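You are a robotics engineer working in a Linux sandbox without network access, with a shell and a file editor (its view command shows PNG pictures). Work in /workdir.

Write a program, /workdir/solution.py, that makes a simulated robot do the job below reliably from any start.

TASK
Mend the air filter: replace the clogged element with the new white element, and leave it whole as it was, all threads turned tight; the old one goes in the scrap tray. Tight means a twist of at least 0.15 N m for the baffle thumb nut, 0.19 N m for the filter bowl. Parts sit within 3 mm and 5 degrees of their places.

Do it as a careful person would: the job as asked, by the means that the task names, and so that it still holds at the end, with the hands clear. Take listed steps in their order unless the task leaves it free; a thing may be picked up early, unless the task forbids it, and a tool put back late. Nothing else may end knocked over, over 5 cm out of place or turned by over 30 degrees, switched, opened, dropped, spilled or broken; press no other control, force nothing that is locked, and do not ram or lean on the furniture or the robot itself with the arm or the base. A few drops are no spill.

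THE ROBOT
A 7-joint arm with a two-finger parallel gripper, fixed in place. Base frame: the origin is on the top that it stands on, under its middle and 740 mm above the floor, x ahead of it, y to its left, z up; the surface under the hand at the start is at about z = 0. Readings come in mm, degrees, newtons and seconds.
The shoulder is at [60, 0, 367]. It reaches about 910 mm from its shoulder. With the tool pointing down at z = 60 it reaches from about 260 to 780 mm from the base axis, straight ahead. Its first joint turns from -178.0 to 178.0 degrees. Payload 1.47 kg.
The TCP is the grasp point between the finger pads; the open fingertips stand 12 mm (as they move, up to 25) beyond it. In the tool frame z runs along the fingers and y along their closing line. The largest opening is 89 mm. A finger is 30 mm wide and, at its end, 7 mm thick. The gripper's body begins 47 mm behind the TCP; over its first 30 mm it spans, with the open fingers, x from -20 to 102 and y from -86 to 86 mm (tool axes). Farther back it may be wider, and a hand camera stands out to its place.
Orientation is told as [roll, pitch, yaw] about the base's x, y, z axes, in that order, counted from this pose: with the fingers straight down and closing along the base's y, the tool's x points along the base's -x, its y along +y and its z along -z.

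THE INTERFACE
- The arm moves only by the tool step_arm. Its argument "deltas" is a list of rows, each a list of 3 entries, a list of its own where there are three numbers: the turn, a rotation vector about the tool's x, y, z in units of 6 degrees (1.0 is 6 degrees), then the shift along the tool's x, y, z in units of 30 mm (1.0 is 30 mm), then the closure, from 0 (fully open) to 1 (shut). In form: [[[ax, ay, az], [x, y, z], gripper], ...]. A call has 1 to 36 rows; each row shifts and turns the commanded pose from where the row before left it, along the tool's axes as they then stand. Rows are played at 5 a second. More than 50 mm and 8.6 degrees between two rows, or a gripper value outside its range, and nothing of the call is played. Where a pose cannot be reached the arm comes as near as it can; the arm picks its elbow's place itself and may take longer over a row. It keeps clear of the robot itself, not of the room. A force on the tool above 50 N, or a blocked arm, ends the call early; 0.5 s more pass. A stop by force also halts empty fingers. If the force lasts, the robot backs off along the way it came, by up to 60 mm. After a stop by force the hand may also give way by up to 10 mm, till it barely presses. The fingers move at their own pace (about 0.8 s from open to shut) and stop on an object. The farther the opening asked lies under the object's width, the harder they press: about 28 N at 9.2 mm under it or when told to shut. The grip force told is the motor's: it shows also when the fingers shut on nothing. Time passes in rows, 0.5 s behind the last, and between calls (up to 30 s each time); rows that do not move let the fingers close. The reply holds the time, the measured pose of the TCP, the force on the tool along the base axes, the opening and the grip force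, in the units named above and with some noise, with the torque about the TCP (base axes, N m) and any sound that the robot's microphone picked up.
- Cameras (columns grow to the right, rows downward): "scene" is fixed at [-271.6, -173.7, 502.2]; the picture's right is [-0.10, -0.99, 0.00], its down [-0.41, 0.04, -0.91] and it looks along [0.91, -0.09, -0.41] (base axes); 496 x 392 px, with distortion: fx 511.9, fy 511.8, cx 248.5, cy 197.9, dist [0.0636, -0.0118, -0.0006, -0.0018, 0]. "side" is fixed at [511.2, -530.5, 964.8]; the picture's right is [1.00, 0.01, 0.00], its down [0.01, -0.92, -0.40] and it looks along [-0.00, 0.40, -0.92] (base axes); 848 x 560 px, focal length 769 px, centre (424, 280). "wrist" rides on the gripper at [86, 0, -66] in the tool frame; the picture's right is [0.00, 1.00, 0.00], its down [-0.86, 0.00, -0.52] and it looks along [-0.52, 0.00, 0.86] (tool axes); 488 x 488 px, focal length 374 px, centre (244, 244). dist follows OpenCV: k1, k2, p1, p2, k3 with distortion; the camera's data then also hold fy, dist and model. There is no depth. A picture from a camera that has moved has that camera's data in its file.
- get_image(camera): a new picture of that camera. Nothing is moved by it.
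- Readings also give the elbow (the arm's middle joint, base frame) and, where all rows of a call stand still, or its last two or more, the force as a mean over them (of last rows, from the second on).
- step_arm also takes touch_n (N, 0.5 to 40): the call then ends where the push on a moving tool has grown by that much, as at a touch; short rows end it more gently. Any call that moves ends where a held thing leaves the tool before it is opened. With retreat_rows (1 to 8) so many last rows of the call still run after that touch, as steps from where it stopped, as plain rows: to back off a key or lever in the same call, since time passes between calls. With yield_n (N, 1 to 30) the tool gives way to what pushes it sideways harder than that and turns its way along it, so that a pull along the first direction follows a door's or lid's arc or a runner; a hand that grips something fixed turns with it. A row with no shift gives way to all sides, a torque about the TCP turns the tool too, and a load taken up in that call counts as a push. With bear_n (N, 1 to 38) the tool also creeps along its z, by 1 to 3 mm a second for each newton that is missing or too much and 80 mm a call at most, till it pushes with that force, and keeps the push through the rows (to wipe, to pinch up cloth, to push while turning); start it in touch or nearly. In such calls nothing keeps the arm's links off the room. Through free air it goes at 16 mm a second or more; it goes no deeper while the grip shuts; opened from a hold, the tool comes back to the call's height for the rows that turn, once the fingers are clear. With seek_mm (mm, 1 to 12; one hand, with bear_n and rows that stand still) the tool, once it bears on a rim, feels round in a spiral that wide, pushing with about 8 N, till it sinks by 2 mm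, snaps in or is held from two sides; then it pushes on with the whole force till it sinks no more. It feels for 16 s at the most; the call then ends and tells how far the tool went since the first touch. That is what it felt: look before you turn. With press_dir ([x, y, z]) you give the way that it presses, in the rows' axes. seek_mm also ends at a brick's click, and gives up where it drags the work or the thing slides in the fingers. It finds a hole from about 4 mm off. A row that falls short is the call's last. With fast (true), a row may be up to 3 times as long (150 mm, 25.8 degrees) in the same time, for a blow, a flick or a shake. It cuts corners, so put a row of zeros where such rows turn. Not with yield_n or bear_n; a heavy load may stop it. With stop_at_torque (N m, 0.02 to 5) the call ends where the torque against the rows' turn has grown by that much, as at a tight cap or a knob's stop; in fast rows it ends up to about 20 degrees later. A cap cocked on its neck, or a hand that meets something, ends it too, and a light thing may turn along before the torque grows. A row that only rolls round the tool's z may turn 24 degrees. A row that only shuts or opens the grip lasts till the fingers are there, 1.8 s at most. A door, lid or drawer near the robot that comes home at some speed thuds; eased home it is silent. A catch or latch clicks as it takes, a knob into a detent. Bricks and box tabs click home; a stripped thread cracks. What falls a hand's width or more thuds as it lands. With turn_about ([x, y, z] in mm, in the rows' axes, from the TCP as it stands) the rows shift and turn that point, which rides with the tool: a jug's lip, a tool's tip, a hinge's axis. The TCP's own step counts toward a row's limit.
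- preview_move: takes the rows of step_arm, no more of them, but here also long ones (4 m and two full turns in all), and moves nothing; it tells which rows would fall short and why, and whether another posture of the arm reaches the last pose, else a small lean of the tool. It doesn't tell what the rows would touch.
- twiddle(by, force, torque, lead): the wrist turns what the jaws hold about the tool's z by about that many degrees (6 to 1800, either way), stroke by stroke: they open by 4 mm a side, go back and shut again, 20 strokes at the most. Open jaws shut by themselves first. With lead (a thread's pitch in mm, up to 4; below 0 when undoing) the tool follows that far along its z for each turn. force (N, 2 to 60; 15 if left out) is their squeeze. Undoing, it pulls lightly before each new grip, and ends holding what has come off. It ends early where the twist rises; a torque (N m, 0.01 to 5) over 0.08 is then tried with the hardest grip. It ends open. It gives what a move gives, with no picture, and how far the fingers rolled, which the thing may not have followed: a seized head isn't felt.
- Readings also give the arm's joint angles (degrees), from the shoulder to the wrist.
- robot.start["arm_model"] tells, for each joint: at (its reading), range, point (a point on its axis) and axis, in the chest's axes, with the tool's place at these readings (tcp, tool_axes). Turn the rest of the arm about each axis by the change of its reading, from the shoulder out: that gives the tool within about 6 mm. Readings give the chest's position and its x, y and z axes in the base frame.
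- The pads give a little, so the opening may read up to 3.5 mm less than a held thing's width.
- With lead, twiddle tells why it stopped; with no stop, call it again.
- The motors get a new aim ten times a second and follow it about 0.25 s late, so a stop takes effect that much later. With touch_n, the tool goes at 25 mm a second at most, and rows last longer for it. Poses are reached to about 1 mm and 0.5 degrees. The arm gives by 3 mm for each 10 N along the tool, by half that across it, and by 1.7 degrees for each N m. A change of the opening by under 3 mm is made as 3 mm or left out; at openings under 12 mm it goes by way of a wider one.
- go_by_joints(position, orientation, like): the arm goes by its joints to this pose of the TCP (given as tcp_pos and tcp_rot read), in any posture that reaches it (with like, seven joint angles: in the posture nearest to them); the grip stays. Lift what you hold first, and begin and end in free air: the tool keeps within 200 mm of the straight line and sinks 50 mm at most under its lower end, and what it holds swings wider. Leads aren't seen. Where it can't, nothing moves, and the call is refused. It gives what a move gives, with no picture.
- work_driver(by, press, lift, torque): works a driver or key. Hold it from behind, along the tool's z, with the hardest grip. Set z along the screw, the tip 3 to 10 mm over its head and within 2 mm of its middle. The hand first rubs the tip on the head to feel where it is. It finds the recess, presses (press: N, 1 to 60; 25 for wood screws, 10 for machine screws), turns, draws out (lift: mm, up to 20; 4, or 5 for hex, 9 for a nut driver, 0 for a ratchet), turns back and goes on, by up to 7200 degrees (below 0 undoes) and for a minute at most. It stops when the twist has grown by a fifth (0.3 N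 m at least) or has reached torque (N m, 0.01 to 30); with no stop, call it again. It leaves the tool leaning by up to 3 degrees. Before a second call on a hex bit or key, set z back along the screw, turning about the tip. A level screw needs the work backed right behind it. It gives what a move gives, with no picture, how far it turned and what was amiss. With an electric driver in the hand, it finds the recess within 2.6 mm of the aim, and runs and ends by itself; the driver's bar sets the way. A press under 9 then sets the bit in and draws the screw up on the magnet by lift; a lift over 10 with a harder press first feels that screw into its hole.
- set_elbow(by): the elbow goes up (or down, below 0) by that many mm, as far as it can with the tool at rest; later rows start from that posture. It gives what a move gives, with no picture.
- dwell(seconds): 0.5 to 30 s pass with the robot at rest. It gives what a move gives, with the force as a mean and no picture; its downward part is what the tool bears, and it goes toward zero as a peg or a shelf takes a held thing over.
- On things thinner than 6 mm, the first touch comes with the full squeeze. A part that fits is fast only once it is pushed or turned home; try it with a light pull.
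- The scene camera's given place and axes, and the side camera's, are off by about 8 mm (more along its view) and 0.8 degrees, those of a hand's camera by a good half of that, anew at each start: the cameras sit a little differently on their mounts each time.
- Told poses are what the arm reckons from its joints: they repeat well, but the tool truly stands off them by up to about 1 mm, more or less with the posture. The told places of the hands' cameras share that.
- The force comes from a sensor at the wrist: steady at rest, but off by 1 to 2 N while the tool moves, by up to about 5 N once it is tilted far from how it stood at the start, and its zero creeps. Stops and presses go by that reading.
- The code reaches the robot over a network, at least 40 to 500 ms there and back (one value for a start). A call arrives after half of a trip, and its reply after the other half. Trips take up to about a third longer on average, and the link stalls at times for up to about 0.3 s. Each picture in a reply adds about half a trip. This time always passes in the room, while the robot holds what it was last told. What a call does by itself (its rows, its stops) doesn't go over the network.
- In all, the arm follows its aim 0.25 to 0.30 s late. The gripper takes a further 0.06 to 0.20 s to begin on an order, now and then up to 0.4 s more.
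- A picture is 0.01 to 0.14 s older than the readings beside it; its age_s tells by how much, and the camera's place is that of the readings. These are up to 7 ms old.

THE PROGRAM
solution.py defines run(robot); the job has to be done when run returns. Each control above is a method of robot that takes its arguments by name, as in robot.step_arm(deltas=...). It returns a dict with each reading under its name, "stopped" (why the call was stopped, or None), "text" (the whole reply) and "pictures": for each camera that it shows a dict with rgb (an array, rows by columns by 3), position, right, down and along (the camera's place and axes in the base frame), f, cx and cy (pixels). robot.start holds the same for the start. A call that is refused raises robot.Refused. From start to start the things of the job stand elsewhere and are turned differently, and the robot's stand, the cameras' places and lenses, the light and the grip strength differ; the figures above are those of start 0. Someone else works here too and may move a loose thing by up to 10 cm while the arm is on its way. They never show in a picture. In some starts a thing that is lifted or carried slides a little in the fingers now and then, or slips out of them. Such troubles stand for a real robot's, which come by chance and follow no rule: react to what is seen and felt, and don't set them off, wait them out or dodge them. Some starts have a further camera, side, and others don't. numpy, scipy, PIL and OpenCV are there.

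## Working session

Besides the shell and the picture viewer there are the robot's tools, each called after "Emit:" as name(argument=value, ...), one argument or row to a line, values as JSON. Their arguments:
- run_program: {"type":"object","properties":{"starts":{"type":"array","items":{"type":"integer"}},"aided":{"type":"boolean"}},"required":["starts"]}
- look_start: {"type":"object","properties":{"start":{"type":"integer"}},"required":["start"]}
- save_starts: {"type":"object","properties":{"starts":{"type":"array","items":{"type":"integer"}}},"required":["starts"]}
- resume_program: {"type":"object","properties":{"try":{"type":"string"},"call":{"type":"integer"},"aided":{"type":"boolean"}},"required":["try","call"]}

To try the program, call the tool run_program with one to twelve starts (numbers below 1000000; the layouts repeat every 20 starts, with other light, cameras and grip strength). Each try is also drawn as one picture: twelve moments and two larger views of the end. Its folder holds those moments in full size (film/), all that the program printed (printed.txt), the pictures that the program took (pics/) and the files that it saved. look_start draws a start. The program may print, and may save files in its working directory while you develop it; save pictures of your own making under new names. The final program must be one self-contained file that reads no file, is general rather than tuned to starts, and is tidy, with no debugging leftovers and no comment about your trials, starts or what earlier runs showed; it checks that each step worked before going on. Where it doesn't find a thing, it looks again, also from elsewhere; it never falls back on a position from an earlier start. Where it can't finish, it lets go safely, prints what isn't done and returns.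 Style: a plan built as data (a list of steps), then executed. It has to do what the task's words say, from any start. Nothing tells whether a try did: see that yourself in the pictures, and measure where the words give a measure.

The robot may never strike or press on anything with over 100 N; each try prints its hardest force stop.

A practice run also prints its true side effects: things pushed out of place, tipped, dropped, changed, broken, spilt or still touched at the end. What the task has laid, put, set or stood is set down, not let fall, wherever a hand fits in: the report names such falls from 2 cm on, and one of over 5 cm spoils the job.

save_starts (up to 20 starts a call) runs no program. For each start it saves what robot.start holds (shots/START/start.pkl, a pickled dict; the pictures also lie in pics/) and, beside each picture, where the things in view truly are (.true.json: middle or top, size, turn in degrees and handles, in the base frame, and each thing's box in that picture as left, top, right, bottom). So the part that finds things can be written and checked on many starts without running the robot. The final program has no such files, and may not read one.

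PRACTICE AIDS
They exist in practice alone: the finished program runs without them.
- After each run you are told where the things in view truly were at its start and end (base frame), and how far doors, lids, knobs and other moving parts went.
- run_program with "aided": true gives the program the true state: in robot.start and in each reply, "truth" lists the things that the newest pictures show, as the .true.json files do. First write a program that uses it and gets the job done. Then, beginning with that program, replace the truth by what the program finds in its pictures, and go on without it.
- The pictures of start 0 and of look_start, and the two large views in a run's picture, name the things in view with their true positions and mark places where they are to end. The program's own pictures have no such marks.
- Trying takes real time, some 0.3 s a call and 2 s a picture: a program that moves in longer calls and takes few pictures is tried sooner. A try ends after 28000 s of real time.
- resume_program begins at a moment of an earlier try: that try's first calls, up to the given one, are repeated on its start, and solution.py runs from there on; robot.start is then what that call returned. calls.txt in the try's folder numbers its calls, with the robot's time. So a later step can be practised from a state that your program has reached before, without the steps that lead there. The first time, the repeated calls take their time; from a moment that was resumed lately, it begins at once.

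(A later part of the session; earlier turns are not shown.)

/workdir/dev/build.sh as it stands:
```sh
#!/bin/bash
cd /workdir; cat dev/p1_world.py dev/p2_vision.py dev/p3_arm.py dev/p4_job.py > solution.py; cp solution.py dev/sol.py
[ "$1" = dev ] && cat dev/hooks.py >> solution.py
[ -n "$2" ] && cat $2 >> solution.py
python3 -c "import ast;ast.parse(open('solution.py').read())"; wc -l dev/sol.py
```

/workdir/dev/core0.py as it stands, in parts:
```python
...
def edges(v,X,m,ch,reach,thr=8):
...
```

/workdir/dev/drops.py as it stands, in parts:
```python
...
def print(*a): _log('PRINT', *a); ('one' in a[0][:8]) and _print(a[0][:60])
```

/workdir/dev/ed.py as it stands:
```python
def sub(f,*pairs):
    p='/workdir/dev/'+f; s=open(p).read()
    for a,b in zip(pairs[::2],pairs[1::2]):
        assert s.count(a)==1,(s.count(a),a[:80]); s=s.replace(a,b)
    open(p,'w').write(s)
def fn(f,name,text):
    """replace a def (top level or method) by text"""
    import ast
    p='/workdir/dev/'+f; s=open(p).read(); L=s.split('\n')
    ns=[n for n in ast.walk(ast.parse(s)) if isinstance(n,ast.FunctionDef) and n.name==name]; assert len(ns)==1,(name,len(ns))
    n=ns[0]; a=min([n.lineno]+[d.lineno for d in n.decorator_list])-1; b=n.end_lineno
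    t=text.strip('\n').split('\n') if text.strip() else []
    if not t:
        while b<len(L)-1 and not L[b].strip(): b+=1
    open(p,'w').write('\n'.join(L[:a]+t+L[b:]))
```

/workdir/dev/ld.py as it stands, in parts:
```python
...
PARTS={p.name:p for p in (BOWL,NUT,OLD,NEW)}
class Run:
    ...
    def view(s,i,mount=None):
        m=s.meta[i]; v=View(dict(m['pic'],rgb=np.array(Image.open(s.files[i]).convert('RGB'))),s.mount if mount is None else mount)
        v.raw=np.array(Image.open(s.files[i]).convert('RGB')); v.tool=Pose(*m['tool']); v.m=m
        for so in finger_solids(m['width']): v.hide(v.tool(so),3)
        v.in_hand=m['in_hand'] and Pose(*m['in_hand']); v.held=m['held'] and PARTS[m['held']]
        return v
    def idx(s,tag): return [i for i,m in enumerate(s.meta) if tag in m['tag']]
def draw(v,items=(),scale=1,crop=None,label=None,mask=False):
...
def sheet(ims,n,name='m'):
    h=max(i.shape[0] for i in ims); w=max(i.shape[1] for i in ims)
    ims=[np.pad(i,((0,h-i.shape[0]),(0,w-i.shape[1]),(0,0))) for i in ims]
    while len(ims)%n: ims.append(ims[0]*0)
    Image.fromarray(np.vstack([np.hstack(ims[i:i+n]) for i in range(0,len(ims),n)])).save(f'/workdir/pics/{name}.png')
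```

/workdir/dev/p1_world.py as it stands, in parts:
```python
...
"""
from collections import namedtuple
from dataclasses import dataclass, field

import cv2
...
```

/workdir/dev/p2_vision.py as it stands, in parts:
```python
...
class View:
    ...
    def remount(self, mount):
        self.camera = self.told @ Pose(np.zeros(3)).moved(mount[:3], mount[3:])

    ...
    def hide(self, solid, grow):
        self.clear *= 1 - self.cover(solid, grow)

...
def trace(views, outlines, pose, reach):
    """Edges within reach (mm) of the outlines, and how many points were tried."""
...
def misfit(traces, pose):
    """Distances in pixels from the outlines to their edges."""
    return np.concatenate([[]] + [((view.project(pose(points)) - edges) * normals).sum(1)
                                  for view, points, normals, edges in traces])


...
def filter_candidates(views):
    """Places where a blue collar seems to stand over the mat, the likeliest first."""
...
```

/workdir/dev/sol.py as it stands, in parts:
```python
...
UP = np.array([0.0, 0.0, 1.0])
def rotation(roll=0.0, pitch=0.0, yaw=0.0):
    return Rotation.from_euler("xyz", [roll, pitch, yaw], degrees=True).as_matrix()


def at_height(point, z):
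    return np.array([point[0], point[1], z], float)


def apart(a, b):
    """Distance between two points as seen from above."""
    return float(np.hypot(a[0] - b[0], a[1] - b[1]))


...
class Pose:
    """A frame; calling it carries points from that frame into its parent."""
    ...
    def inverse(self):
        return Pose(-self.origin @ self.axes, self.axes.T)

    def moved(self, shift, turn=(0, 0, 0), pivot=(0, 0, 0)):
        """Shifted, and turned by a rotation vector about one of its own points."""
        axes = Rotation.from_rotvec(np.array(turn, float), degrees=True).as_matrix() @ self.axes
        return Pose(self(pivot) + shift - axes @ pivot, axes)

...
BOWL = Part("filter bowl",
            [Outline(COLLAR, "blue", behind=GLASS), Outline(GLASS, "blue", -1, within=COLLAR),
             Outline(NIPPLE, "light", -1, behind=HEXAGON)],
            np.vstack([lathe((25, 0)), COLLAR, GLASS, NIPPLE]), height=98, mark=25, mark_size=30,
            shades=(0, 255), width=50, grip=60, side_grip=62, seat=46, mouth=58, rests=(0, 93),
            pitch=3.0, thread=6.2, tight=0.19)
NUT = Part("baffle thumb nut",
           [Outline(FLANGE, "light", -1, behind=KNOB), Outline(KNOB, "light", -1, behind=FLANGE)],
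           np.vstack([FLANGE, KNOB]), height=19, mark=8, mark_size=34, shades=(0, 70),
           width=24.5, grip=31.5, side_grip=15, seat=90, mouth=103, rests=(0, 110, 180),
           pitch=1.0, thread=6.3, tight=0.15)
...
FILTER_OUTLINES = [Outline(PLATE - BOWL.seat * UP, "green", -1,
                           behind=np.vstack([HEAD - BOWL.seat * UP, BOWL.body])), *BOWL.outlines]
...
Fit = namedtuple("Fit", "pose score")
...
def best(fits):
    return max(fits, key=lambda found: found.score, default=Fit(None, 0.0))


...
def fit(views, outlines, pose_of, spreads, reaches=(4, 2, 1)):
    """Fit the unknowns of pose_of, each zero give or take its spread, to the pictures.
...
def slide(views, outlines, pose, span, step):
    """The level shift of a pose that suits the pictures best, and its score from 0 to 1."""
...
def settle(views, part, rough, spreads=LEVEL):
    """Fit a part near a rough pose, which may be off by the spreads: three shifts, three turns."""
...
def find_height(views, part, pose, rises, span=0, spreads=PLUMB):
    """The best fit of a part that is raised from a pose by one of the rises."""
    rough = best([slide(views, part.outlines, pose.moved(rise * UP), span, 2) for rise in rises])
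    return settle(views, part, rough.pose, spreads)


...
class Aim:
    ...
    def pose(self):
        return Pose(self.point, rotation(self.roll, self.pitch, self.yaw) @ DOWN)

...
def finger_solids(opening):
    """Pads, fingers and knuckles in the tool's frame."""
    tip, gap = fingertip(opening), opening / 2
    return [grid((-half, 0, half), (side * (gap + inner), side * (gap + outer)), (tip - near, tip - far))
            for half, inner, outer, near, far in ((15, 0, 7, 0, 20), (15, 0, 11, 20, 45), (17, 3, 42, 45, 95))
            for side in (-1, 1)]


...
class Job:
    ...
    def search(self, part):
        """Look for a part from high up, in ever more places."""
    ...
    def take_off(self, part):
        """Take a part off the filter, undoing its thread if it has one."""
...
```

```bash
cd /workdir/dev; cat > t1.py <<'E'
from ld import *
import collections
res=collections.defaultdict(list)
for f in sorted(glob.glob('/workdir/runs/014*/meta.pkl')):
    r=Run(f.split('/')[-2])
    for i in r.idx('measure_held'):
        v=r.view(i); part=v.held; t=v.m['truth'][part.name]
        held=v.tool@v.in_hand
        a=find_height([v],part,held,np.arange(-0.6*part.grip,8,2))
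        base=v.tool.inverse()@a.pose
        out=[a]
        for sp in ([2,5,2],[3,5,0.01]):
            def pose_of(x): return v.tool@base.moved((x[0],0,x[1]),(0,x[2],0),(part.grip-12)*UP)
            x,s=fit([v],part.outlines,pose_of,sp); out.append(Fit(pose_of(x),s))
        tz=t['centre'][2]-{BOWL:49.1,NUT:9.5}.get(part,18)
        row=[]
        for o in out:
            e=(o.pose(part.height/2*UP)-t['centre'])
            row+=[e@v.tool.axes[:,0],o.pose.origin[2]-tz,o.pose.tilt,o.score]
        res[part.name].append(row)
        if r.name.endswith('25') and i>=30: print(i,np.round(row,2),t['tilt'])
for k,v in res.items():
    v=np.array(v); print(k,len(v)); print(' mean',v.mean(0).round(2)); print(' std ',v.std(0).round(2)); print(' max ',np.abs(v).max(0).round(2), 'minscore',v[:,3::4].min(0).round(2))
E
python3 t1.py
```

```text
30 [-0.54 -0.37  0.1   0.88  0.6   1.14  1.53  0.89 -1.14 -1.53  0.1   0.84] 0
31 [-0.94 -1.98  0.14  0.9   0.78  0.53  1.93  0.89 -1.19 -2.45  0.14  0.87] 1
32 [-2.65 -3.56  0.1   0.7   0.52  0.93  3.8   0.88 -3.41 -5.07  0.1   0.69] 2
filter bowl 33
 mean [-0.53 -1.36  0.24  0.87  0.93  0.67  1.6   0.9  -0.7  -1.68  0.24  0.86]
 std  [0.79 0.98 0.14 0.06 0.77 0.8  0.57 0.03 0.91 1.09 0.14 0.06]
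 max  [2.65 3.56 0.5  0.94 2.64 2.38 3.8  0.95 3.41 5.07 0.5  0.95] minscore [0.66 0.83 0.68]
baffle thumb nut 31
 mean [-1.01 -0.85  0.36  0.93 -0.98 -0.84  1.34  0.91 -1.11 -0.99  0.36  0.91]
 std  [0.83 1.2  0.14 0.05 0.93 1.29 0.73 0.04 0.99 1.38 0.14 0.04]
 max  [2.48 4.58 0.72 0.97 2.68 5.29 3.66 0.97 3.05 5.69 0.72 0.97] minscore [0.69 0.76 0.76]
clogged element 12
 mean [-1.19 -0.97  0.29  0.6  -1.07 -0.88  1.41  0.72 -1.33 -1.08  0.29  0.6 ]
 std  [0.45 0.57 0.14 0.04 0.48 0.56 0.17 0.05 0.46 0.58 0.14 0.04]
 max  [1.82 1.68 0.51 0.67 1.8  1.57 1.68 0.83 1.95 1.78 0.51 0.66] minscore [0.53 0.64 0.53]
white element 17
 mean [-0.49 -0.16  0.41  0.64 -0.68 -0.25  0.64  0.7  -0.5  -0.17  0.41  0.63]
 std  [0.78 0.27 0.14 0.06 0.77 0.29 0.32 0.08 0.8  0.27 0.14 0.06]
 max  [2.06 0.62 0.58 0.74 2.18 0.82 1.3  0.8  2.19 0.6  0.58 0.73] minscore [0.51 0.53 0.5 ]
```

```bash
cd /workdir/dev; cat > t1.py <<'E'
from ld import *
import collections
res=collections.defaultdict(list)
for f in sorted(glob.glob('/workdir/runs/014*/meta.pkl')):
    r=Run(f.split('/')[-2]); last=-5
    for i in r.idx('measure_held'):
        v=r.view(i); part=v.held; t=v.m['truth'][part.name]
        if i!=last+1: ih=v.in_hand
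        last=i
        held=v.tool@ih
        out=[find_height([v],part,held,np.arange(-0.6*part.grip,8,2),0,(.005,.005,5,.005,.005,.005))]
        tz=t['centre'][2]-{BOWL:49.1,NUT:9.5}.get(part,18)
        row=[]
        for o in out:
            e=(o.pose(part.height/2*UP)-t['centre'])
            row+=[e@v.tool.axes[:,0],e@v.tool.axes[:,1],o.pose.origin[2]-tz,o.pose.tilt,o.score,held.origin[2]-tz]
        res[part.name].append(row)
        if r.name.endswith('25') and i>=30 or abs(row[2])>1.8 or abs(row[5])>1.8: print(r.name,i,part.name,np.round(row,2),t['tilt'])
for k,v in res.items():
    v=np.array(v); print(k,len(v)); print(' mean',v.mean(0).round(2)); print(' std ',v.std(0).round(2)); print(' max ',np.abs(v).max(0).round(2), 'minscore',v[:,4].min(0).round(2))
E
python3 t1.py
```

```text
014_start16 35 filter bowl [ 0.57  0.47 -0.3   0.42  0.61  7.11] 0
014_start19 26 white element [ 1.45 -1.14  0.66  0.54  0.57 -3.32] 0
014_start19 35 filter bowl [0.41 0.76 0.93 0.   0.91 4.51] 0
014_start19 36 filter bowl [0.56 1.   1.16 0.   0.98 5.01] 0
014_start19 37 filter bowl [-0.22  1.23  0.92  0.    0.9   5.01] 0
014_start21 8 filter bowl [0.65 0.04 1.83 0.14 0.6  0.03] 0
014_start21 29 filter bowl [-0.29  0.36  0.89  0.14  0.52  4.64] 0
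014_start24 30 filter bowl [ 0.17 -0.84 -2.22  0.1   0.79 -0.53] 0
014_start25 12 baffle thumb nut [-0.66  0.56 -0.16  0.41  0.93 -2.36] 0
014_start25 30 filter bowl [ 0.64  0.01  1.89  0.1   0.65 -0.23] 0
014_start25 31 filter bowl [ 1.21 -0.41  2.39  0.14  0.67 -0.13] 1
014_start25 32 filter bowl [ 0.39 -0.5   2.83  0.1   0.51 -0.63] 2
014_start26 8 filter bowl [ 1.07 -0.23  1.99  0.2   0.66  0.61] 0
014_start28 38 filter bowl [-1.58 -0.53 -2.49  0.28  0.61 -0.26] 1
014_start29 25 baffle thumb nut [-0.63  0.36 -2.19  0.36  0.92 -0.55] 0
014_start29 30 filter bowl [-0.28  0.08 -2.6   0.23  0.84 -0.48] 0
014_start29 31 filter bowl [-1.    0.11 -2.61  0.23  0.8  -0.38] 0
014_start9 8 filter bowl [-1.53 -0.26 -3.52  0.41  0.81 -0.5 ] 0
014_start9 21 white element [-1.23  0.27 -0.79  0.58  0.56 -2.39] 0
014_start9 31 filter bowl [ 0.07  0.1  -0.47  0.2   0.67 16.05] 1
014_start9 32 filter bowl [ 0.24 -0.17 -1.05  0.2   0.73 15.45] 1
014_start9 33 filter bowl [ 0.48 -0.32 -0.31  0.2   0.71 16.15] 1
filter bowl 33
 mean [ 0.16 -0.01 -0.05  0.23  0.73  2.12]
 std  [0.68 0.47 1.62 0.14 0.12 4.78]
 max  [ 1.58  1.23  3.52  0.5   0.98 16.15] minscore 0.51
baffle thumb nut 31
 mean [-0.18  0.01  0.07  0.36  0.72  0.01]
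 std  [0.52 0.42 1.08 0.14 0.21 0.71]
 max  [1.22 0.94 2.19 0.72 0.94 2.36] minscore 0.1
clogged element 12
 mean [-0.05  0.05 -0.14  0.29  0.5   0.57]
 std  [0.66 0.45 0.55 0.14 0.07 0.47]
 max  [1.74 0.94 1.16 0.51 0.56 1.26] minscore 0.33
white element 17
 mean [-0.42 -0.27 -0.11  0.41  0.58 -0.55]
 std  [0.78 0.41 0.35 0.14 0.08 0.99]
 max  [1.76 1.14 0.79 0.58 0.7  3.32] minscore 0.38
```

```bash
cd /workdir/dev; cat > t1.py <<'E'
from ld import *
import collections
res=collections.defaultdict(list)
SP=[(.1,.1,5,.01,.01,.01),(.1,.1,5,1,1,.01),(.2,.2,5,1,1,.01),(.2,.2,5,.2,.2,.01),(.5,.5,5,.5,.5,.01),(.05,.05,5,.5,.5,.01)]
for f in sorted(glob.glob('/workdir/runs/014*/meta.pkl')):
    r=Run(f.split('/')[-2]); last=-5
    for i in r.idx('measure_held'):
        v=r.view(i); part=v.held; t=v.m['truth'][part.name]
        if i!=last+1: ih=v.in_hand
        last=i
        held=v.tool@ih
        out=[find_height([v],part,held,np.arange(-0.6*part.grip,8,2),0,sp) for sp in SP]
        tz=t['centre'][2]-{BOWL:49.1,NUT:9.5}.get(part,18)
        res[part.name].append([[o.pose.origin[2]-tz,o.score,o.pose.tilt] for o in out])
for k,v in res.items():
    v=np.array(v); print(k,len(v)); print(' mean',v[...,0].mean(0).round(2)); print(' std ',v[...,0].std(0).round(2)); print(' max ',np.abs(v[...,0]).max(0).round(2)); print(' minscore',v[...,1].min(0).round(2),'tilt',v[...,2].max(0).round(1))
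E
python3 t1.py
```

```text
filter bowl 33
 mean [-0.65  0.65  0.69  0.2   0.64  0.5 ]
 std  [1.19 1.48 1.23 1.2  0.86 1.66]
 max  [3.53 3.59 3.23 2.36 2.33 3.63]
 minscore [0.6  0.8  0.82 0.79 0.84 0.8 ] tilt [0.5 4.5 4.4 3.9 4.  4.5]
baffle thumb nut 31
 mean [-0.67 -0.19 -0.59 -0.82 -0.91 -0.07]
 std  [0.81 1.02 1.2  1.17 1.33 1.03]
 max  [2.4  2.37 4.72 4.59 5.46 2.19]
 minscore [0.71 0.67 0.72 0.69 0.76 0.74] tilt [ 0.7 12.6  6.7  0.7  0.6 12.3]
clogged element 12
 mean [-0.85 -0.75 -0.83 -0.82 -0.88 -0.6 ]
 std  [0.56 0.52 0.5  0.55 0.5  0.56]
 max  [1.54 1.42 1.5  1.51 1.54 1.28]
 minscore [0.53 0.62 0.63 0.64 0.61 0.64] tilt [0.5 9.4 9.3 1.6 9.3 1.7]
white element 17
 mean [-0.16 -0.2  -0.23 -0.22 -0.25 -0.17]
 std  [0.25 0.28 0.29 0.27 0.29 0.3 ]
 max  [0.61 0.64 0.82 0.72 0.89 0.75]
 minscore [0.52 0.58 0.57 0.57 0.56 0.58] tilt [0.6 1.5 1.5 1.4 1.4 1.4]
```

```bash
cd /workdir/dev; cat > t1.py <<'E'
from ld import *
import collections
res=collections.defaultdict(list)
# lateral pose and tilt are fitted at the pick-up (height known), height alone afterwards
for f in sorted(glob.glob('/workdir/runs/014*/meta.pkl')):
    r=Run(f.split('/')[-2]); last=-5
    for i in r.idx('put_on>measure_held'):
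        v=r.view(i); part=v.held; t=v.m['truth'][part.name]
        if i!=last+1:
            u=r.view(i-1); assert 'pick_up' in u.m['tag']
            p=u.tool@v.in_hand; p=slide([u],part.outlines,Pose(at_height(p.origin,0)),4,1).pose
            refs=[u.tool.inverse()@settle([u],part,p,sp).pose for sp in ((3,3,.005,.005,.005,.005),(3,3,.005,1,1,.005))]
            d=v.in_hand.origin-refs[0].origin
            refs=[q.moved(d) for q in refs]
        last=i
        out=[]
        for q,sy in ((refs[0],0.005),(refs[0],1),(refs[1],1)):
            rough=best([slide([v],part.outlines,(v.tool@q).moved(z*UP),0,2) for z in np.arange(-0.6*part.grip,8,2)]).pose
            base=v.tool.inverse()@rough
            def pose_of(x): return v.tool@base.moved((0,x[0],x[1]),(x[2],0,0),part.mark*UP)
            x,s=fit([v],part.outlines,pose_of,[sy,5,sy]); out.append(Fit(pose_of(x),s))
        tz=t['centre'][2]-{BOWL:49.1,NUT:9.5}.get(part,18)
        res[part.name].append([[o.pose.origin[2]-tz,o.score,o.pose.tilt] for o in out])
        if r.name.endswith('25') and i>=30: print(np.round(res[part.name][-1],2).tolist())
for k,v in res.items():
    v=np.array(v); print(k,len(v)); print(' mean',v[...,0].mean(0).round(2)); print(' std ',v[...,0].std(0).round(2)); print(' max ',np.abs(v[...,0]).max(0).round(2)); print(' minscore',v[...,1].min(0).round(2),'tilt',v[...,2].max(0).round(1))
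E
python3 t1.py
```

```text
[[1.88, 0.66, 0.1], [1.95, 0.79, 0.28], [1.87, 0.93, 1.4]]
[[2.39, 0.68, 0.14], [2.35, 0.69, 0.41], [2.19, 0.91, 1.45]]
[[3.04, 0.52, 0.1], [3.01, 0.55, 0.24], [2.69, 0.56, 1.39]]
white element 17
 mean [-0.11 -0.12 -0.16]
 std  [0.34 0.33 0.3 ]
 max  [0.8  0.88 0.87]
 minscore [0.4  0.53 0.48] tilt [0.6 0.9 2.1]
baffle thumb nut 19
 mean [-0.4  -0.37 -0.43]
 std  [0.97 0.99 0.99]
 max  [2.2  2.18 2.27]
 minscore [0.47 0.66 0.61] tilt [0.7 0.7 2.4]
filter bowl 21
 mean [0.01 0.02 0.12]
 std  [1.54 1.54 1.44]
 max  [3.04 3.01 2.69]
 minscore [0.51 0.55 0.56] tilt [0.4 0.6 1.9]
```

```bash
cd /workdir/dev; cat > t2.py <<'E'
from ld import *
for n in ('014_start25','014_start29'):
    r=Run(n)
    for i,m in enumerate(r.meta):
        if 'measure_held' in m['tag'] or 'pick_up' in m['tag']:
            T=Pose(*m['tool']); print(i,m['tag'][-22:],T.inverse()(np.array(m['pic']['position'])).round(2), m['in_hand'] and m['in_hand'][0].round(1), [ (T.inverse()(np.array(t['centre']))).round(1) for k,t in m['truth'].items() if k in PARTS and np.linalg.norm(t['centre']-T.origin)<40])
E
python3 t2.py; head -c 600 ../runs/014_start25/calls.txt; grep -l "get_image" ../runs/00*/printed.txt | head -2
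```

```text
8 down>measure_held>look [ 86.82  -0.14 -65.8 ] [-0.3  0.  60. ] [array([ 0.2, -0.1, 10.7])]
12 down>measure_held>look [ 86.75  -0.16 -65.9 ] [ 0.1  0.  31.9] [array([ 0.7, -0.6, 20. ])]
16 down>measure_held>look [ 86.96   0.28 -65.55] [ 0.4  0.  38.4] [array([ 0.3,  0.5, 21.4])]
19 t_on>take>pick_up>look [ 86.48  -0.25 -65.7 ] None [array([-0.6, -0.3, 19.6])]
20 t_on>measure_held>look [ 8.688e+01  7.000e-02 -6.585e+01] [ 0.2  0.  38. ] [array([-0.7, -0. , 19.7])]
23 t_on>take>pick_up>look [ 86.75   0.19 -65.55] None [array([-0.8,  0.4, 21.7])]
24 t_on>measure_held>look [ 86.22   0.4  -65.65] [-0.3  0.  31.1] [array([-0.5, -0.2, 21.6])]
25 t_on>measure_held>look [ 86.13   0.42 -66.05] [-1.5  0.3 31.6] [array([-0.8, -0.4, 21.7])]
29 t_on>take>pick_up>look [ 8.689e+01 -5.000e-02 -6.580e+01] None [array([-0.9,  0.2, 10.9])]
30 t_on>measure_held>look [ 86.15   0.56 -65.95] [ 0.   0.  60.1] [array([-0.6, -0. , 10.8])]
31 t_on>measure_held>look [ 86.25   0.09 -65.95] [-1.2  0.5 60.3] [array([ 1. ,  0.1, 18.9]), array([-1.2,  0.4, 10.9])]
32 t_on>measure_held>look [ 86.03   0.32 -65.75] [-2.1  0.1 62. ] [array([ 0.9, -0.1, 18.4]), array([-0.4,  0.5, 10.4])]
8 down>measure_held>look [ 85.89  -0.22 -65.85] [ 0.6  0.  61. ] [array([ 0.5,  0. , 11.6])]
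12 down>measure_held>look [ 85.31  -0.17 -65.45] [ 0.4  0.  32.4] [array([-0.1,  0.4, 23. ])]
16 down>measure_held>look [ 86.3   -0.45 -65.7 ] [ 0.3  0.  37.5] [array([ 0.9,  0.2, 19.8])]
19 t_on>take>pick_up>look [ 8.602e+01  3.000e-02 -6.615e+01] None [array([ 0.5,  0.5, 19.9])]
20 t_on>measure_held>look [ 86.12  -0.35 -65.7 ] [-0.2  0.  38.1] [array([ 0.3,  0. , 19.8])]
23 t_on>take>pick_up>look [ 86.03  -0.3  -65.95] None [array([ 0.9,  0.7, 21.3])]
24 t_on>measure_held>look [ 8.661e+01  3.000e-02 -6.575e+01] [ 0.2  0.  31.3] [array([ 0.3, -0.3, 22.2])]
25 t_on>measure_held>look [ 87.19  -0.25 -65.95] [-0.8 -0.  33.5] [array([ 0.9, -0.4, 21.2])]
29 t_on>take>pick_up>look [ 85.93  -0.37 -65.6 ] None [array([ 0.1, -0.5, 11.3])]
30 t_on>measure_held>look [ 86.65   0.24 -65.85] [-0.5  0.  60.6] [array([-0.2, -0.1, 11. ])]
31 t_on>measure_held>look [ 87.05  -0.33 -66.05] [-0.3  0.2 62.5] [array([-0.6,  0.6, 18.1]), array([ 0.6, -0.1, 11.1])]
1 1.0 s step_arm
2 5.8 s go_by_joints
3 8.0 s step_arm
4 8.1 s get_image
5 9.9 s step_arm
6 10.7 s step_arm
7 10.7 s get_image
8 12.5 s step_arm
9 12.6 s get_image
10 13.8 s step_arm
11 15.4 s step_arm
12 15.5 s get_image
13 17.4 s step_arm
14 17.5 s get_image
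15 19.3 s step_arm
16 20.1 s step_arm
17 20.1 s get_image
18 32.2 s step_arm
19 32.3 s get_image
20 33.5 s step_arm
21 36.2 s step_arm
22 39.8 s step_arm
23 40.5 s step_arm
24 42.2 s step_arm
25 45.2 s step_arm
26 46.2 s step_arm
27 49.4 s step_arm
28 51.1 s step_arm
29 53.9 s step_arm
30 54.8 s step_arm
31 58.0 s step_arm
32 59.7 s step
```

```bash
cd /workdir/dev; cat > t2.py <<'E'
from ld import *
TR={9:(459.6,-120.2),16:(495,-155.6),19:(459.6,-120.2),21:(424.3,-155.6),23:(460,240),24:(565.7,-155.6),25:(495,-84.9),26:(560,240),27:(388.9,-120.2),28:(510,290),29:(459.6,-120.2),30:(290,-410)}
import re
for s in TR:
    r=Run(f'014_start{s}')
    d=np.array([np.array(m['pic']['position'])-Pose(*m['tool'])((86,0,-66)) for m in r.meta])
    # touch axis
    A=[];b=[]
    for l in open(f'/workdir/runs/{r.name}/log.txt'):
        m=re.search(r'call take>take_off(>wind_back>grip>open_to|>grip_on_filter>grip>open_to)? (\[.*?\]) (\[.*?\]) F (\[.*?\])',l)
        if m and eval(m[2])[2]>115 and eval(m[2])[2]<126:
            p,e,F=eval(m[2]),eval(m[3]),eval(m[4]); y=rotation(yaw=e[2])[:2,1]; A.append(y); b.append(y@p[:2])
    ax=np.linalg.lstsq(np.array(A),np.array(b),rcond=None)[0]
    print(s,'cam-tool',d.mean(0).round(2),d.std(0).round(2),'vis-true',(r.filter.origin[:2]-TR[s]).round(2),'touch-true',(ax-TR[s]).round(2),'res',np.std(np.array(A)@ax-b).round(2),'vis-d-touch',(r.filter.origin[:2]-d.mean(0)[:2]-ax).round(2))
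E
python3 t2.py
```

```text
9 cam-tool [ 0.65  0.43 -0.22] [0.37 0.36 0.31] vis-true [0.07 0.57] touch-true [-0.11  0.  ] res 0.09 vis-d-touch [-0.46  0.14]
16 cam-tool [-0.11  0.15 -0.19] [0.39 0.42 0.27] vis-true [-0.55  0.24] touch-true [-0.2   0.28] res 0.1 vis-d-touch [-0.24 -0.19]
19 cam-tool [ 0.52 -0.42 -0.25] [0.34 0.35 0.17] vis-true [1.41 0.01] touch-true [0.97 0.28] res 0.11 vis-d-touch [-0.08  0.15]
21 cam-tool [ 0.67  0.31 -0.82] [0.86 0.91 0.19] vis-true [ 0.12 -0.19] touch-true [ 0.36 -0.28] res 0.11 vis-d-touch [-0.91 -0.22]
23 cam-tool [-0.2   0.43 -0.07] [0.36 0.26 0.25] vis-true [-0.09  0.55] touch-true [0.27 0.27] res 0.09 vis-d-touch [-0.15 -0.14]
24 cam-tool [-0.25  0.12 -0.25] [0.31 0.31 0.28] vis-true [-1.16  0.75] touch-true [-0.57  0.42] res 0.11 vis-d-touch [-0.34  0.2 ]
25 cam-tool [ 0.6  -0.06 -0.19] [0.3  0.33 0.17] vis-true [ 0.29 -0.5 ] touch-true [-0.02  0.02] res 0.12 vis-d-touch [-0.28 -0.46]
26 cam-tool [-0.09 -0.33 -0.23] [0.35 0.3  0.2 ] vis-true [-0.5  -0.09] touch-true [-0.08  0.32] res 0.09 vis-d-touch [-0.33 -0.08]
27 cam-tool [ 0.79 -0.04 -0.2 ] [0.3  0.33 0.21] vis-true [-0.38  0.55] touch-true [-0.51  0.54] res 0.09 vis-d-touch [-0.66  0.04]
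28 cam-tool [-0.47  0.3  -2.22] [0.55 0.52 0.25] vis-true [-0.49  0.6 ] touch-true [-0.06 -0.09] res 0.09 vis-d-touch [0.05 0.39]
29 cam-tool [ 0.04  0.37 -0.19] [0.4  0.32 0.22] vis-true [-0.6   0.42] touch-true [-0.12  0.11] res 0.08 vis-d-touch [-0.52 -0.06]
30 cam-tool [ 0.33  0.22 -0.17] [0.24 0.38 0.29] vis-true [0.29 0.45] touch-true [0.26 0.04] res 0.15 vis-d-touch [-0.31  0.2 ]
```

```bash
cd /workdir/dev; cat > t2.py <<'E'
from ld import *
for s in (9,19,21,25,27,28,29):
    r=Run(f'014_start{s}')
    A=np.vstack([np.c_[m['tool'][1],np.eye(3)[:,:2]] for m in r.meta]); b=np.concatenate([np.array(m['pic']['position'])-m['tool'][0] for m in r.meta])
    x=np.linalg.lstsq(A,b,rcond=None)[0]; e=(A@x-b).reshape(-1,3)
    print(s,x.round(2),e.std(0).round(2),np.abs(e).max(0).round(2))
    if s==25:
        for m,k in zip(r.meta,e): print(m['n'],k.round(1),end='; ')
        print()
E
python3 t2.py; python3 -c "
import pickle;d=pickle.load(open('/workdir/runs/014_start25/meta.pkl','rb'));print(d['meta'][30]['pic'])"
```

```text
9 [ 8.644e+01 -2.000e-02 -6.578e+01  4.000e-01  3.900e-01] [0.27 0.25 0.31] [0.73 0.69 1.37]
19 [ 8.643e+01  7.000e-02 -6.575e+01  2.900e-01 -4.000e-01] [0.22 0.24 0.17] [0.57 0.53 0.35]
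21 [ 8.752e+01 -6.000e-02 -6.518e+01 -2.500e-01  2.700e-01] [0.2  0.27 0.19] [0.44 0.66 0.42]
25 [ 8.643e+01  3.000e-02 -6.581e+01  3.900e-01 -7.000e-02] [0.16 0.17 0.17] [0.37 0.47 0.36]
4 [ 0.1  0.2 -0. ]; 7 [-0.  -0.1  0.2]; 9 [-0.1 -0.1  0.3]; 12 [ 0.4 -0.1 -0. ]; 14 [-0.1  0.2 -0.2]; 17 [-0.1 -0.  -0.1]; 19 [ 0.1 -0.   0. ]; 45 [0.1 0.1 0.1]; 48 [-0.  -0.1  0. ]; 53 [ 0.2 -0.2 -0.2]; 55 [ 0.2 -0.2  0.3]; 108 [ 0.1 -0.2 -0.3]; 110 [ 0.  -0.2 -0.1]; 116 [0.2 0.5 0.2]; 119 [ 0.3  0.1 -0. ]; 129 [-0.4 -0.3 -0.2]; 131 [-0.2 -0.1  0.3]; 137 [-0.2  0.1 -0.1]; 140 [-0.2  0.   0. ]; 144 [ 0.1 -0.1  0.1]; 149 [-0.   0.1 -0. ]; 153 [-0.  -0.3  0.4]; 156 [ 0.  0. -0.]; 161 [0.1 0.1 0.3]; 165 [-0.   0.   0.2]; 167 [-0.1  0.1 -0.2]; 173 [-0.1 -0.   0. ]; 231 [-0.1  0.2 -0.1]; 234 [-0.1  0.1 -0.1]; 238 [-0.1  0.   0. ]; 242 [-0.2  0.  -0.1]; 244 [ 0.3  0.1 -0.1]; 247 [-0.   0.2  0.1]; 251 [-0.  -0.2 -0.1]; 
27 [ 8.644e+01  5.000e-02 -6.580e+01  5.400e-01 -3.000e-02] [0.19 0.16 0.21] [0.41 0.39 0.45]
28 [ 8.528e+01  2.000e-02 -6.378e+01 -3.300e-01  4.900e-01] [0.22 0.26 0.25] [0.62 0.8  0.72]
29 [ 8.646e+01  6.000e-02 -6.581e+01 -2.200e-01  4.000e-01] [0.26 0.21 0.22] [0.63 0.52 0.76]
{'position': array([467.1,  -3.7, 270.6]), 'right': array([9.450e-01, 3.271e-01, 5.000e-04]), 'down': array([ 0.2793, -0.8077,  0.5192]), 'along': array([ 0.1702, -0.4905, -0.8547]), 'f': 373.9, 'cx': 244.0, 'cy': 244.0, 'age_s': 0.024}
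```

```bash
cd /workdir; cat > solution.py <<'E'
import numpy as np
def run(robot):
    for i in range(4):
        o=robot.get_image(camera="wrist"); p=o["pictures"]["wrist"]
        print([k for k in o] if i==0 else '', o.get("tcp_pos"), o.get("tcp_rot"), p["position"], p["along"])
    o=robot.preview_move(deltas=[[[0,0,0],[-20,0,0],0]]); print(o)
    o=robot.preview_move(deltas=[[[0,0,0],[-2,0,0],0]]); print(o)
E
```

```text
(no output)
```

Emit:
run_program(
  starts=[25],
  aided=true,
)

```text
start 25: the program ran to its end; ended at 1 s after 6 calls; force stops 0; side effects: none; picture: runs/015_start25/film.png
truly, at the start (base frame, mm): white element middle [553.0, -149.0, 18.0], turned -113.0 degrees; baffle thumb nut middle [495.0, -85.0, 99.0], turned -45.0 degrees; filter bowl middle [495.0, -85.0, 95.0], turned -45.0 degrees; clogged element middle [495.0, -85.0, 72.0], turned -45.0 degrees; scrap tray top [385.0, 81.0, 4.0], turned 135.0 degrees; leaflet middle [596.0, 177.0, 133.0], turned -47.0 degrees; beige fuse middle [306.0, 327.0, 16.0], turned 45.0 degrees; fuse cover middle [286.0, 194.0, 16.0], turned 39.0 degrees; red fuse middle [281.0, 302.0, 16.0], turned 45.0 degrees; grey terminal block middle [253.0, 274.0, 17.0], turned -45.0 degrees; scrap tray middle [385.0, 81.0, 15.0], turned -45.0 degrees; parts holder middle [244.0, 265.0, 7.0], turned -45.0 degrees; green terminal block middle [220.0, 242.0, 17.0], turned -45.0 degrees; orange terminal block middle [188.0, 209.0, 17.0], turned -45.0 degrees; leaflet middle [262.0, 573.0, 133.0], turned -45.0 degrees
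truly, at the end (base frame, mm): white element middle [553.0, -149.0, 18.0], turned -113.0 degrees; baffle thumb nut middle [495.0, -85.0, 99.0], turned -45.0 degrees; filter bowl middle [495.0, -85.0, 95.0], turned -45.0 degrees; clogged element middle [495.0, -85.0, 72.0], turned -45.0 degrees; scrap tray top [385.0, 81.0, 4.0], turned 135.0 degrees; leaflet middle [596.0, 177.0, 133.0], turned -47.0 degrees; beige fuse middle [306.0, 327.0, 16.0], turned 45.0 degrees; fuse cover middle [286.0, 194.0, 16.0], turned 39.0 degrees; red fuse middle [281.0, 302.0, 16.0], turned 45.0 degrees; grey terminal block middle [253.0, 274.0, 17.0], turned -45.0 degrees; scrap tray middle [385.0, 81.0, 15.0], turned -45.0 degrees; parts holder middle [244.0, 265.0, 7.0], turned -45.0 degrees; green terminal block middle [220.0, 242.0, 17.0], turned -45.0 degrees; orange terminal block middle [188.0, 209.0, 17.0], turned -45.0 degrees; leaflet middle [262.0, 573.0, 133.0], turned -45.0 degrees
: -45.0, 'tilt': 4, 'foot_top_z': [4.0, 29.0]}, {'name': 'orange terminal block', 'centre': [188.0, 209.0, 17.0], 'size': [15.0, 15.0, 24.0], 'yaw': -45.0, 'tilt': 4, 'foot_top_z': [4.0, 29.0]}, {'name': 'leaflet', 'centre': [262.0, 573.0, 133.0], 'size': [420.0, 193.0, 265.0], 'yaw': -45.0, 'tilt': 0, 'foot_top_z': [0.0, 265.0]}], 'pictures': {}}
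{'stopped': None, 'text': 'every row is in reach', 'every row is in reach': '', 'truth': [{'name': 'white element', 'centre': [553.0, -149.0, 18.0], 'size': [30.0, 30.0, 36.0], 'yaw': -113.0, 'tilt': 0, 'foot_top_z': [0.0, 36.0]}, {'name': 'baffle thumb nut', 'centre': [495.0, -85.0, 99.0], 'size': [37.0, 37.0, 19.0], 'yaw': -45.0, 'tilt': 0, 'foot_top_z': [90.0, 109.0]}, {'name': 'filter bowl', 'centre': [495.0, -85.0, 95.0], 'size': [55.0, 55.0, 98.0], 'yaw': -45.0, 'tilt': 0, 'foot_top_z': [46.0, 144.0]}, {'name': 'clogged element', 'centre': [495.0, -85.0, 72.0], 'size': [30.0, 30.0, 36.0], 'yaw': -45.0, 'tilt': 0, 'foot_top_z': [54.0, 90.0]}, {'name': 'scrap tray', 'top': [385.0, 81.0, 4.0], 'size': [100.0, 80.0], 'yaw': 135.0}, {'name': 'leaflet', 'centre': [596.0, 177.0, 133.0], 'size': [420.0, 193.0, 265.0], 'yaw': -47.0, 'tilt': 0, 'foot_top_z': [0.0, 265.0]}, {'name': 'beige fuse', 'centre': [306.0, 327.0, 16.0], 'size': [5.0, 19.0, 19.0], 'yaw': 45.0, 'tilt': 0, 'foot_top_z': [7.0, 26.0]}, {'name': 'fuse cover', 'centre': [286.0, 194.0, 16.0], 'size': [53.0, 33.0, 31.0], 'yaw': 39.0, 'tilt': 0, 'foot_top_z': [0.0, 31.0]}, {'name': 'red fuse', 'centre': [281.0, 302.0, 16.0], 'size': [5.0, 19.0, 19.0], 'yaw': 45.0, 'tilt': 0, 'foot_top_z': [7.0, 26.0]}, {'name': 'grey terminal block', 'centre': [253.0, 274.0, 17.0], 'size': [30.0, 15.0, 24.0], 'yaw': -45.0, 'tilt': 4, 'foot_top_z': [4.0, 29.0]}, {'name': 'scrap tray', 'centre': [385.0, 81.0, 15.0], 'size': [110.0, 90.0, 30.0], 'yaw': -45.0, 'tilt': 0, 'foot_top_z': [0.0, 30.0]}, {'name': 'parts holder', 'centre': [244.0, 265.0, 7.0], 'size': [48.0, 200.0, 13.0], 'yaw': -45.0, 'tilt': 0, 'foot_top_z': [0.0, 13.0]}, {'name': 'green terminal block', 'centre': [220.0, 242.0, 17.0], 'size': [20.0, 15.0, 24.0], 'yaw':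 -45.0, 'tilt': 4, 'foot_top_z': [4.0, 29.0]}, {'name': 'orange terminal block', 'centre': [188.0, 209.0, 17.0], 'size': [15.0, 15.0, 24.0], 'yaw': -45.0, 'tilt': 4, 'foot_top_z': [4.0, 29.0]}, {'name': 'leaflet', 'centre': [262.0, 573.0, 133.0], 'size': [420.0, 193.0, 265.0], 'yaw': -45.0, 'tilt': 0, 'foot_top_z': [0.0, 265.0]}], 'pictures': {}}
```

```bash
cd /workdir; cut -c1-420 runs/015_start25/printed.txt | head -5
```

```text
['stopped', 'text', 'taken', 'truth', 'pictures'] None None [342.6 246.4 389.1] [ 0.5176 -0.0011 -0.8557]
 None None [342.7 246.4 389.2] [ 0.5177 -0.0011 -0.8556]
 None None [342.7 246.4 389.2] [ 0.5178 -0.0011 -0.8555]
 None None [342.7 246.5 389.2] [ 0.5178 -0.0011 -0.8555]
{'stopped': None, 'text': 'would fall short: row 1 (row 1: the arm is stretched; short by 321.0 mm and 0.0 degrees; no clear posture reaches the last pose from here)', 'would fall short': 'row 1 (row 1: the arm is stretched; short by 321.0 mm and 0.0 degrees; no clear posture reaches the last pose from here)', 'truth': [{'name': 'white element', 'centre': [553.0, -149.0, 18.0], 'size': [30.0, 30.0, 36.0], 'yaw': -113
```

```bash
cd /workdir/dev; cat > e.py <<'E'
from ed import *
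fn('p2_vision.py','find_filter','''
def find_filter(views):
    """The pose of the seated bowl, turned as the filter's plate is, and the camera's mount."""
    def remounted(mount):
        for view in views:
            view.remount(mount)
        return views

    mounts = [np.array([0.0, 0, depth, 0, 0, 0]) for depth in range(-24, 25, 6)]
    for place in filter_candidates(views)[:3]:
        tries = [slide(remounted(mount), BOWL.outlines, Pose(place), 20, 4) for mount in mounts]
        mount, place = mounts[np.argmax([found.score for found in tries])], best(tries).pose.origin
        tries = [slide(remounted(mount), FILTER_OUTLINES, Pose(place, rotation(yaw=yaw)), 8, 4)
                 for yaw in range(0, 180, 6)]
        pose, mount, share = calibrate(views, best(tries).pose, mount)
        if share > 0.55:
            return pose, mount
    return None, None
''')
fn('p2_vision.py','calibrate','''
def calibrate(views, rough, mount):
    """Fit the filter's place and the hand camera's mount together.

    Seen from over the filter, a turn of the camera about the vertical can't be told
    from one of the filter, so only its two level turns are fitted.
    """
    right = np.array([1.0, 0.0, 0.0])
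    across = np.cross(right, UP @ views[0].told.axes)

    def mount_of(x):
        return mount + np.r_[x[3:6], x[6] * right + x[7] * across]

    def pose_of(x):
        for view in views:
            view.remount(mount_of(x))
        return rough.moved((x[0], x[1], 0), (0, 0, x[2]))

    values, share = fit(views, FILTER_OUTLINES, pose_of, [30, 30, 10, 3, 3, 5, 0.3, 0.3], (12, 8, 4, 2, 1, 1))
    return pose_of(values), mount_of(values), share
''')
E
python3 e.py; ./build.sh dev; cat > cal.py <<'E'
from ld import *
from multiprocessing import Pool
def one(n):
    cv2.setNumThreads(1); r=Run(n); out=[]
    ids=[i for i in r.idx('survey>look_around')][-6:]
    rng=np.random.default_rng(len(n)+int(n.split('start')[1]))
    for k in range(4):
        vs=[r.view(i) for i in ids]
        err=rng.normal(size=6)*[4.5,4.5,10,.45,.45,.3] if k else None
        for v in vs:
            if k: v.told=v.camera@Pose(np.zeros(3)).moved(err[:3],err[3:]).inverse()
            v.clear[:]=1; v.remount(np.zeros(6))
            for so in finger_solids(v.m['width']): v.hide(v.tool(so),15)
        t0=time.process_time(); p,m=find_filter(vs[:3])
        if p is None: out.append((n,k,'NONE',err is not None and err.round(1))); continue
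        p,m,s=calibrate(vs,p,m)
        out.append((n,k,round(apart(p.origin,r.filter.origin),2),round(s,2),(m-(err if k else r.mount)).round(1).tolist(),k and err.round(1).tolist(),round(time.process_time()-t0,1)))
    return out
names=[f.split('/')[-2] for g in sys.argv[1:] for f in sorted(glob.glob(f'/workdir/runs/{g}/meta.pkl'))]
res=sum(Pool(2).map(one,names),[])
bad=[x for x in res if x[2]=='NONE' or x[2]>0.5 or x[3]<0.85]
print(len(res),len(bad),np.mean([x[-1] for x in res if x[2]!='NONE']),np.std([x[4] for x in res if x not in bad],0).round(2))
for x in bad: print(*x)
E
python3 cal.py '014*'
```

```text
1285 dev/sol.py
48 8 1.0292682926829269 [0.34 0.02 0.   0.   0.12 0.2 ]
014_start16 1 NONE [ 5.6  3.5  9.6 -0.5  0.4 -0.1]
014_start16 3 NONE [-8.3 -0.7  4.  -1.   0.   0.1]
014_start26 2 NONE [-11.5  -6.9   6.1   0.7  -0.7   0.3]
014_start28 1 15.5 0.42 [11.4, 11.0, 5.8, 1.0, 0.4, -0.2] [0.1, 1.3, 1.8, -0.4, -0.5, 0.1] 0.8
014_start28 3 NONE [-5.8 -6.6 19.5 -0.2  0.9  0.2]
014_start29 1 NONE [-5.1 -4.8 -7.6  0.3 -0.5 -0.3]
014_start30 1 NONE [-5.5  1.2 -0.1  0.2 -0.6  0.3]
014_start30 3 NONE [ 4.  -2.4 -5.5  0.9  0.4 -0.2]
```

```bash
cd /workdir/dev; cat > e.py <<'E'
from ed import *
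fn('p2_vision.py','fit','''
def fit(views, outlines, pose_of, spreads, reaches=(4, 2, 1), traces=None):
    """Fit the unknowns of pose_of, each zero give or take its spread, to the pictures.

    Returns the unknowns and the share of the outlines that then lies on edges.
    """
    values = np.zeros(len(spreads))
    traces = traces or trace(views, outlines, pose_of(values), reaches[0])[0]
    for reach, next_reach in zip(reaches, [*reaches[1:], 1.5]):
        values = least_squares(lambda x: np.r_[misfit(traces, pose_of(x)), x / spreads], values,
                               loss="soft_l1", f_scale=0.4 * reach, max_nfev=20).x
        traces, tried = trace(views, outlines, pose_of(values), next_reach)
    return values, np.sum(np.abs(misfit(traces, pose_of(values))) < 1.3) / max(tried, 40)
''')
fn('p2_vision.py','find_filter','''
def find_filter(views):
    """The pose of the seated bowl, turned as the filter's plate is, and the camera's mount."""
    for place in filter_candidates(views)[:3]:
        poses = [Pose(place, rotation(yaw=yaw)) for yaw in range(0, 180, 6)]
        rough = max(poses, key=lambda p: sum(slide([view], FILTER_OUTLINES, p, 30, 5).score for view in views))
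        pose, mount, share = calibrate(views, rough, np.zeros(6))
        if share > 0.6:
            return pose, mount
    return None, None
''')
fn('p2_vision.py','calibrate','''
def calibrate(views, rough, mount):
    """Fit the filter's place and the hand camera's mount together.

    Seen from over the filter, a turn of the camera about the vertical can't be told
    from one of the filter, so only its two level turns are fitted.
    """
    views = [copy(view) for view in views]
    right = np.array([1.0, 0.0, 0.0])
    across = np.cross(right, UP @ views[0].told.axes)

    def mount_of(x):
        return mount + np.r_[x[3:6], x[6] * right + x[7] * across]

    def pose_of(x):
        for view in views:
            view.remount(mount_of(x))
        return rough.moved((x[0], x[1], 0), (0, 0, x[2]))

    traces = []
    for view in views:
        view.remount(mount)
        apparent, score = slide([view], FILTER_OUTLINES, rough, 40, 4)
        traces += trace([view], FILTER_OUTLINES, apparent, 6)[0] if score > 0.25 else []
    values, share = fit(views, FILTER_OUTLINES, pose_of, [30, 30, 10, 3, 3, 5, 0.3, 0.3], (6, 6, 4, 2, 1, 1), traces)
    return pose_of(values), mount_of(values), share
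''')
sub('p1_world.py','from collections import namedtuple\n','from collections import namedtuple\nfrom copy import copy\n')
E
python3 e.py; ./build.sh dev; python3 cal.py '01[124]*'
```

```text
1284 dev/sol.py
128 1 1.36328125 [1.   0.16 0.11 0.04 0.34 0.57]
014_start28 1 0.08 0.82 [-0.8, 0.8, 0.4, 0.2, 0.2, -0.3] [0.1, 1.3, 1.8, -0.4, -0.5, 0.1] 0.7
```

```bash
cd /workdir; for s in 23 28 29; do echo == $s; grep -E "DROP|SEE spot|PRINT|PIC.*find>look" runs/013_start$s/log.txt | grep -v " call " | sed -E 's/, /,/g; s/\.0([],)])/\1/g' | awk '/DROP filter/{f=1} f' | cut -c1-170 | head -22; done
```

```text
== 23
[39 72s] DROP filter bowl park>first_free>travel from [59,-14,205] to ([183,-39,27],(-10,93))
[39 72s] PRINT Trouble: DROP filter bowl.
[50 86s] SEE spot filter bowl ([691.1,189.9,29.3],92.8,165,[643.9,202.9,26.9]) true ([643,202,27],-10,93)
[58 97s] SEE spot filter bowl None true ([643,202,27],-10,93)
[65 107s] SEE spot filter bowl ([691.3,190.1,28.2],92.5,165,[644,202.6,26]) true ([643,202,27],-10,93)
[72 118s] SEE spot filter bowl ([690.5,189.4,29.1],92.5,164,[643.3,202.6,26.9]) true ([643,202,27],-10,93)
[74 126s] PIC 19 park>take>find>look
[74 126s] SEE spot filter bowl None true ([643,202,27],-10,93)
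[81 134s] SEE spot filter bowl None true ([643,202,27],-10,93)
[87 142s] SEE spot filter bowl ([690.9,189.7,29.6],93.1,165,[643.6,202.3,26.9]) true ([643,202,27],-10,93)
[95 154s] SEE spot filter bowl ([690.4,189.7,27.4],92,165,[643.1,202.3,25.7]) true ([643,202,27],-10,93)
[97 161s] PIC 29 park>take>find>look
[97 161s] SEE spot filter bowl None true ([643,202,27],-10,93)
[105 170s] SEE spot filter bowl None true ([643,202,27],-10,93)
[113 180s] SEE spot filter bowl ([691.2,189.8,27.7],92.8,165,[643.9,202.4,25.3]) true ([643,202,27],-10,93)
[121 191s] SEE spot filter bowl None true ([643,202,27],-10,93)
[128 199s] SEE spot filter bowl ([689.9,189.6,27],91.4,165,[642.6,202.4,25.8]) true ([643,202,27],-10,93)
[134 208s] SEE spot filter bowl ([690.4,189.7,27.4],92,165,[643.1,202.3,25.7]) true ([643,202,27],-10,93)
[136 215s] PIC 45 park>take>find>look
[136 215s] SEE spot filter bowl None true ([643,202,27],-10,93)
[144 224s] SEE spot filter bowl None true ([643,202,27],-10,93)
[152 235s] SEE spot filter bowl ([690.7,189.8,28.6],92.8,165,[643.4,202.4,26.3]) true ([643,202,27],-10,93)
== 28
[93 180s] DROP filter bowl park>first_free>travel from [-135,-60,180] to ([-173,-111,27],(-9,93))
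[93 180s] PRINT Trouble: DROP filter bowl.
[103 198s] SEE spot filter bowl ([373.7,212.1,27.9],92.4,-139,[336.5,180.3,25.8]) true ([337,179,27],-9,93)
[105 206s] PIC 28 park>take>find>look
[105 206s] SEE spot filter bowl None true ([337,179,27],-9,93)
[112 218s] SEE spot filter bowl ([373.9,212.1,28.7],92.8,-140,[336.6,180.4,26.4]) true ([337,179,27],-9,93)
[114 227s] PIC 32 park>take>find>look
[114 227s] SEE spot filter bowl None true ([337,179,27],-9,93)
[121 238s] SEE spot filter bowl ([373.6,212.2,27.9],92.5,-140,[336.4,180.4,25.8]) true ([337,179,27],-9,93)
[123 248s] PIC 36 park>take>find>look
[123 248s] SEE spot filter bowl None true ([337,179,27],-9,93)
[131 261s] SEE spot filter bowl ([373.7,212.1,28.2],92.6,-140,[336.5,180.4,26]) true ([337,179,27],-9,93)
[133 270s] PIC 40 park>take>find>look
[133 270s] SEE spot filter bowl None true ([337,179,27],-9,93)
[133 270s] PRINT Trouble: the filter bowl does not show clearly.
[143 288s] SEE spot filter bowl ([373.8,212,28],92.4,-140,[336.6,180.3,25.9]) true ([337,179,27],-9,93)
[145 297s] PIC 44 park>take>find>look
[145 297s] SEE spot filter bowl None true ([337,179,27],-9,93)
[154 311s] SEE spot filter bowl ([373.8,212.1,28.1],92.5,-140,[336.5,180.4,26]) true ([337,179,27],-9,93)
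[156 320s] PIC 48 park>take>find>look
[156 320s] SEE spot filter bowl None true ([337,179,27],-9,93)
[163 332s] SEE spot filter bowl ([373.6,212.2,27.9],92.4,-139,[336.4,180.4,25.9]) true ([337,179,27],-9,93)
== 29
[45 92s] DROP filter bowl take>take_off>lift>feel from [0,-0,179] to ([-1,-1,101],(52,0))
[45 92s] PRINT Trouble: the filter bowl slipped out of the fingers.
[56 110s] SEE spot filter bowl ([459,-119.6,52.1],0.1,-6) true ([460,-120,101],52,0)
[58 119s] PIC 10 take>find>look
[58 119s] SEE spot filter bowl ([458.7,-119.5,51.7],0.1,-6) true ([460,-120,101],52,0)
[63 135s] PRINT Trouble: stopped in row 11: the force on the tool passed its limit at 50 N (the readings are from after the stop); the commanded pose is now the measured 
[70 148s] PIC 11 take>find>look
[70 148s] SEE spot filter bowl ([458.6,-119.9,50.9],0.6,-138) true ([460,-120,101],52,0)
[95 200s] PIC 14 park>find>look
[95 200s] SEE spot filter bowl ([586.7,-225.7,-0.3],0,9) true ([587,-226,49],0,0)
[97 203s] PIC 15 take>find>look
[97 203s] SEE spot baffle thumb nut ([459,-119.4,89.5],0,0) true ([460,-120,99],90,0)
[152 318s] DROP baffle thumb nut park>first_free>travel from [-48,-40,154] to ([-101,-90,10],(0,0))
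[152 318s] PRINT Trouble: DROP baffle thumb nut.
[165 339s] SEE spot baffle thumb nut ([593.2,-126.2,-0],0,23) true ([594,-127,10],0,0)
[167 345s] PIC 19 park>take>find>look
[167 345s] SEE spot baffle thumb nut ([592.9,-126.2,-0],0,33) true ([594,-127,10],0,0)
[183 368s] PIC 23 park>find>look
[183 368s] SEE spot baffle thumb nut ([673,-141.2,-0],0,4) true ([674,-142,10],0,0)
[185 371s] PIC 24 scrap>take>find>look
[185 371s] SEE spot clogged element ([459.9,-119.4,54.7],0,0) true ([460,-120,72],54,0)
[197 389s] DROP clogged element scrap>locate_tray>travel from [65,-13,192] to ([88,-1,18],(0,0))
```

```bash
cd /workdir/dev; cat > t3.py <<'E'
from ld import *
ims=[]
r=Run('013_start23'); p=Pose(np.array([691.1,189.9,29.3]),rotation(pitch=92.8,yaw=165))
for i in (7,8,10,19,11,12):
    v=r.view(i); f=settle([v],BOWL,p); ims.append(draw(v,[(BOWL.outlines,p,(255,0,0))],0.9,label=f'{i} {f.score:.2f}'))
r=Run('013_start28'); p=Pose(np.array([373.8,212.1,29]),rotation(pitch=92.8,yaw=-140))
for i in (26,27,28):
    v=r.view(i); f=settle([v],BOWL,p); ims.append(draw(v,[(BOWL.outlines,p,(255,0,0))],0.9,label=f'{i} {f.score:.2f}'))
sheet(ims,3)
E
python3 t3.py
```

```text
(no output)
```

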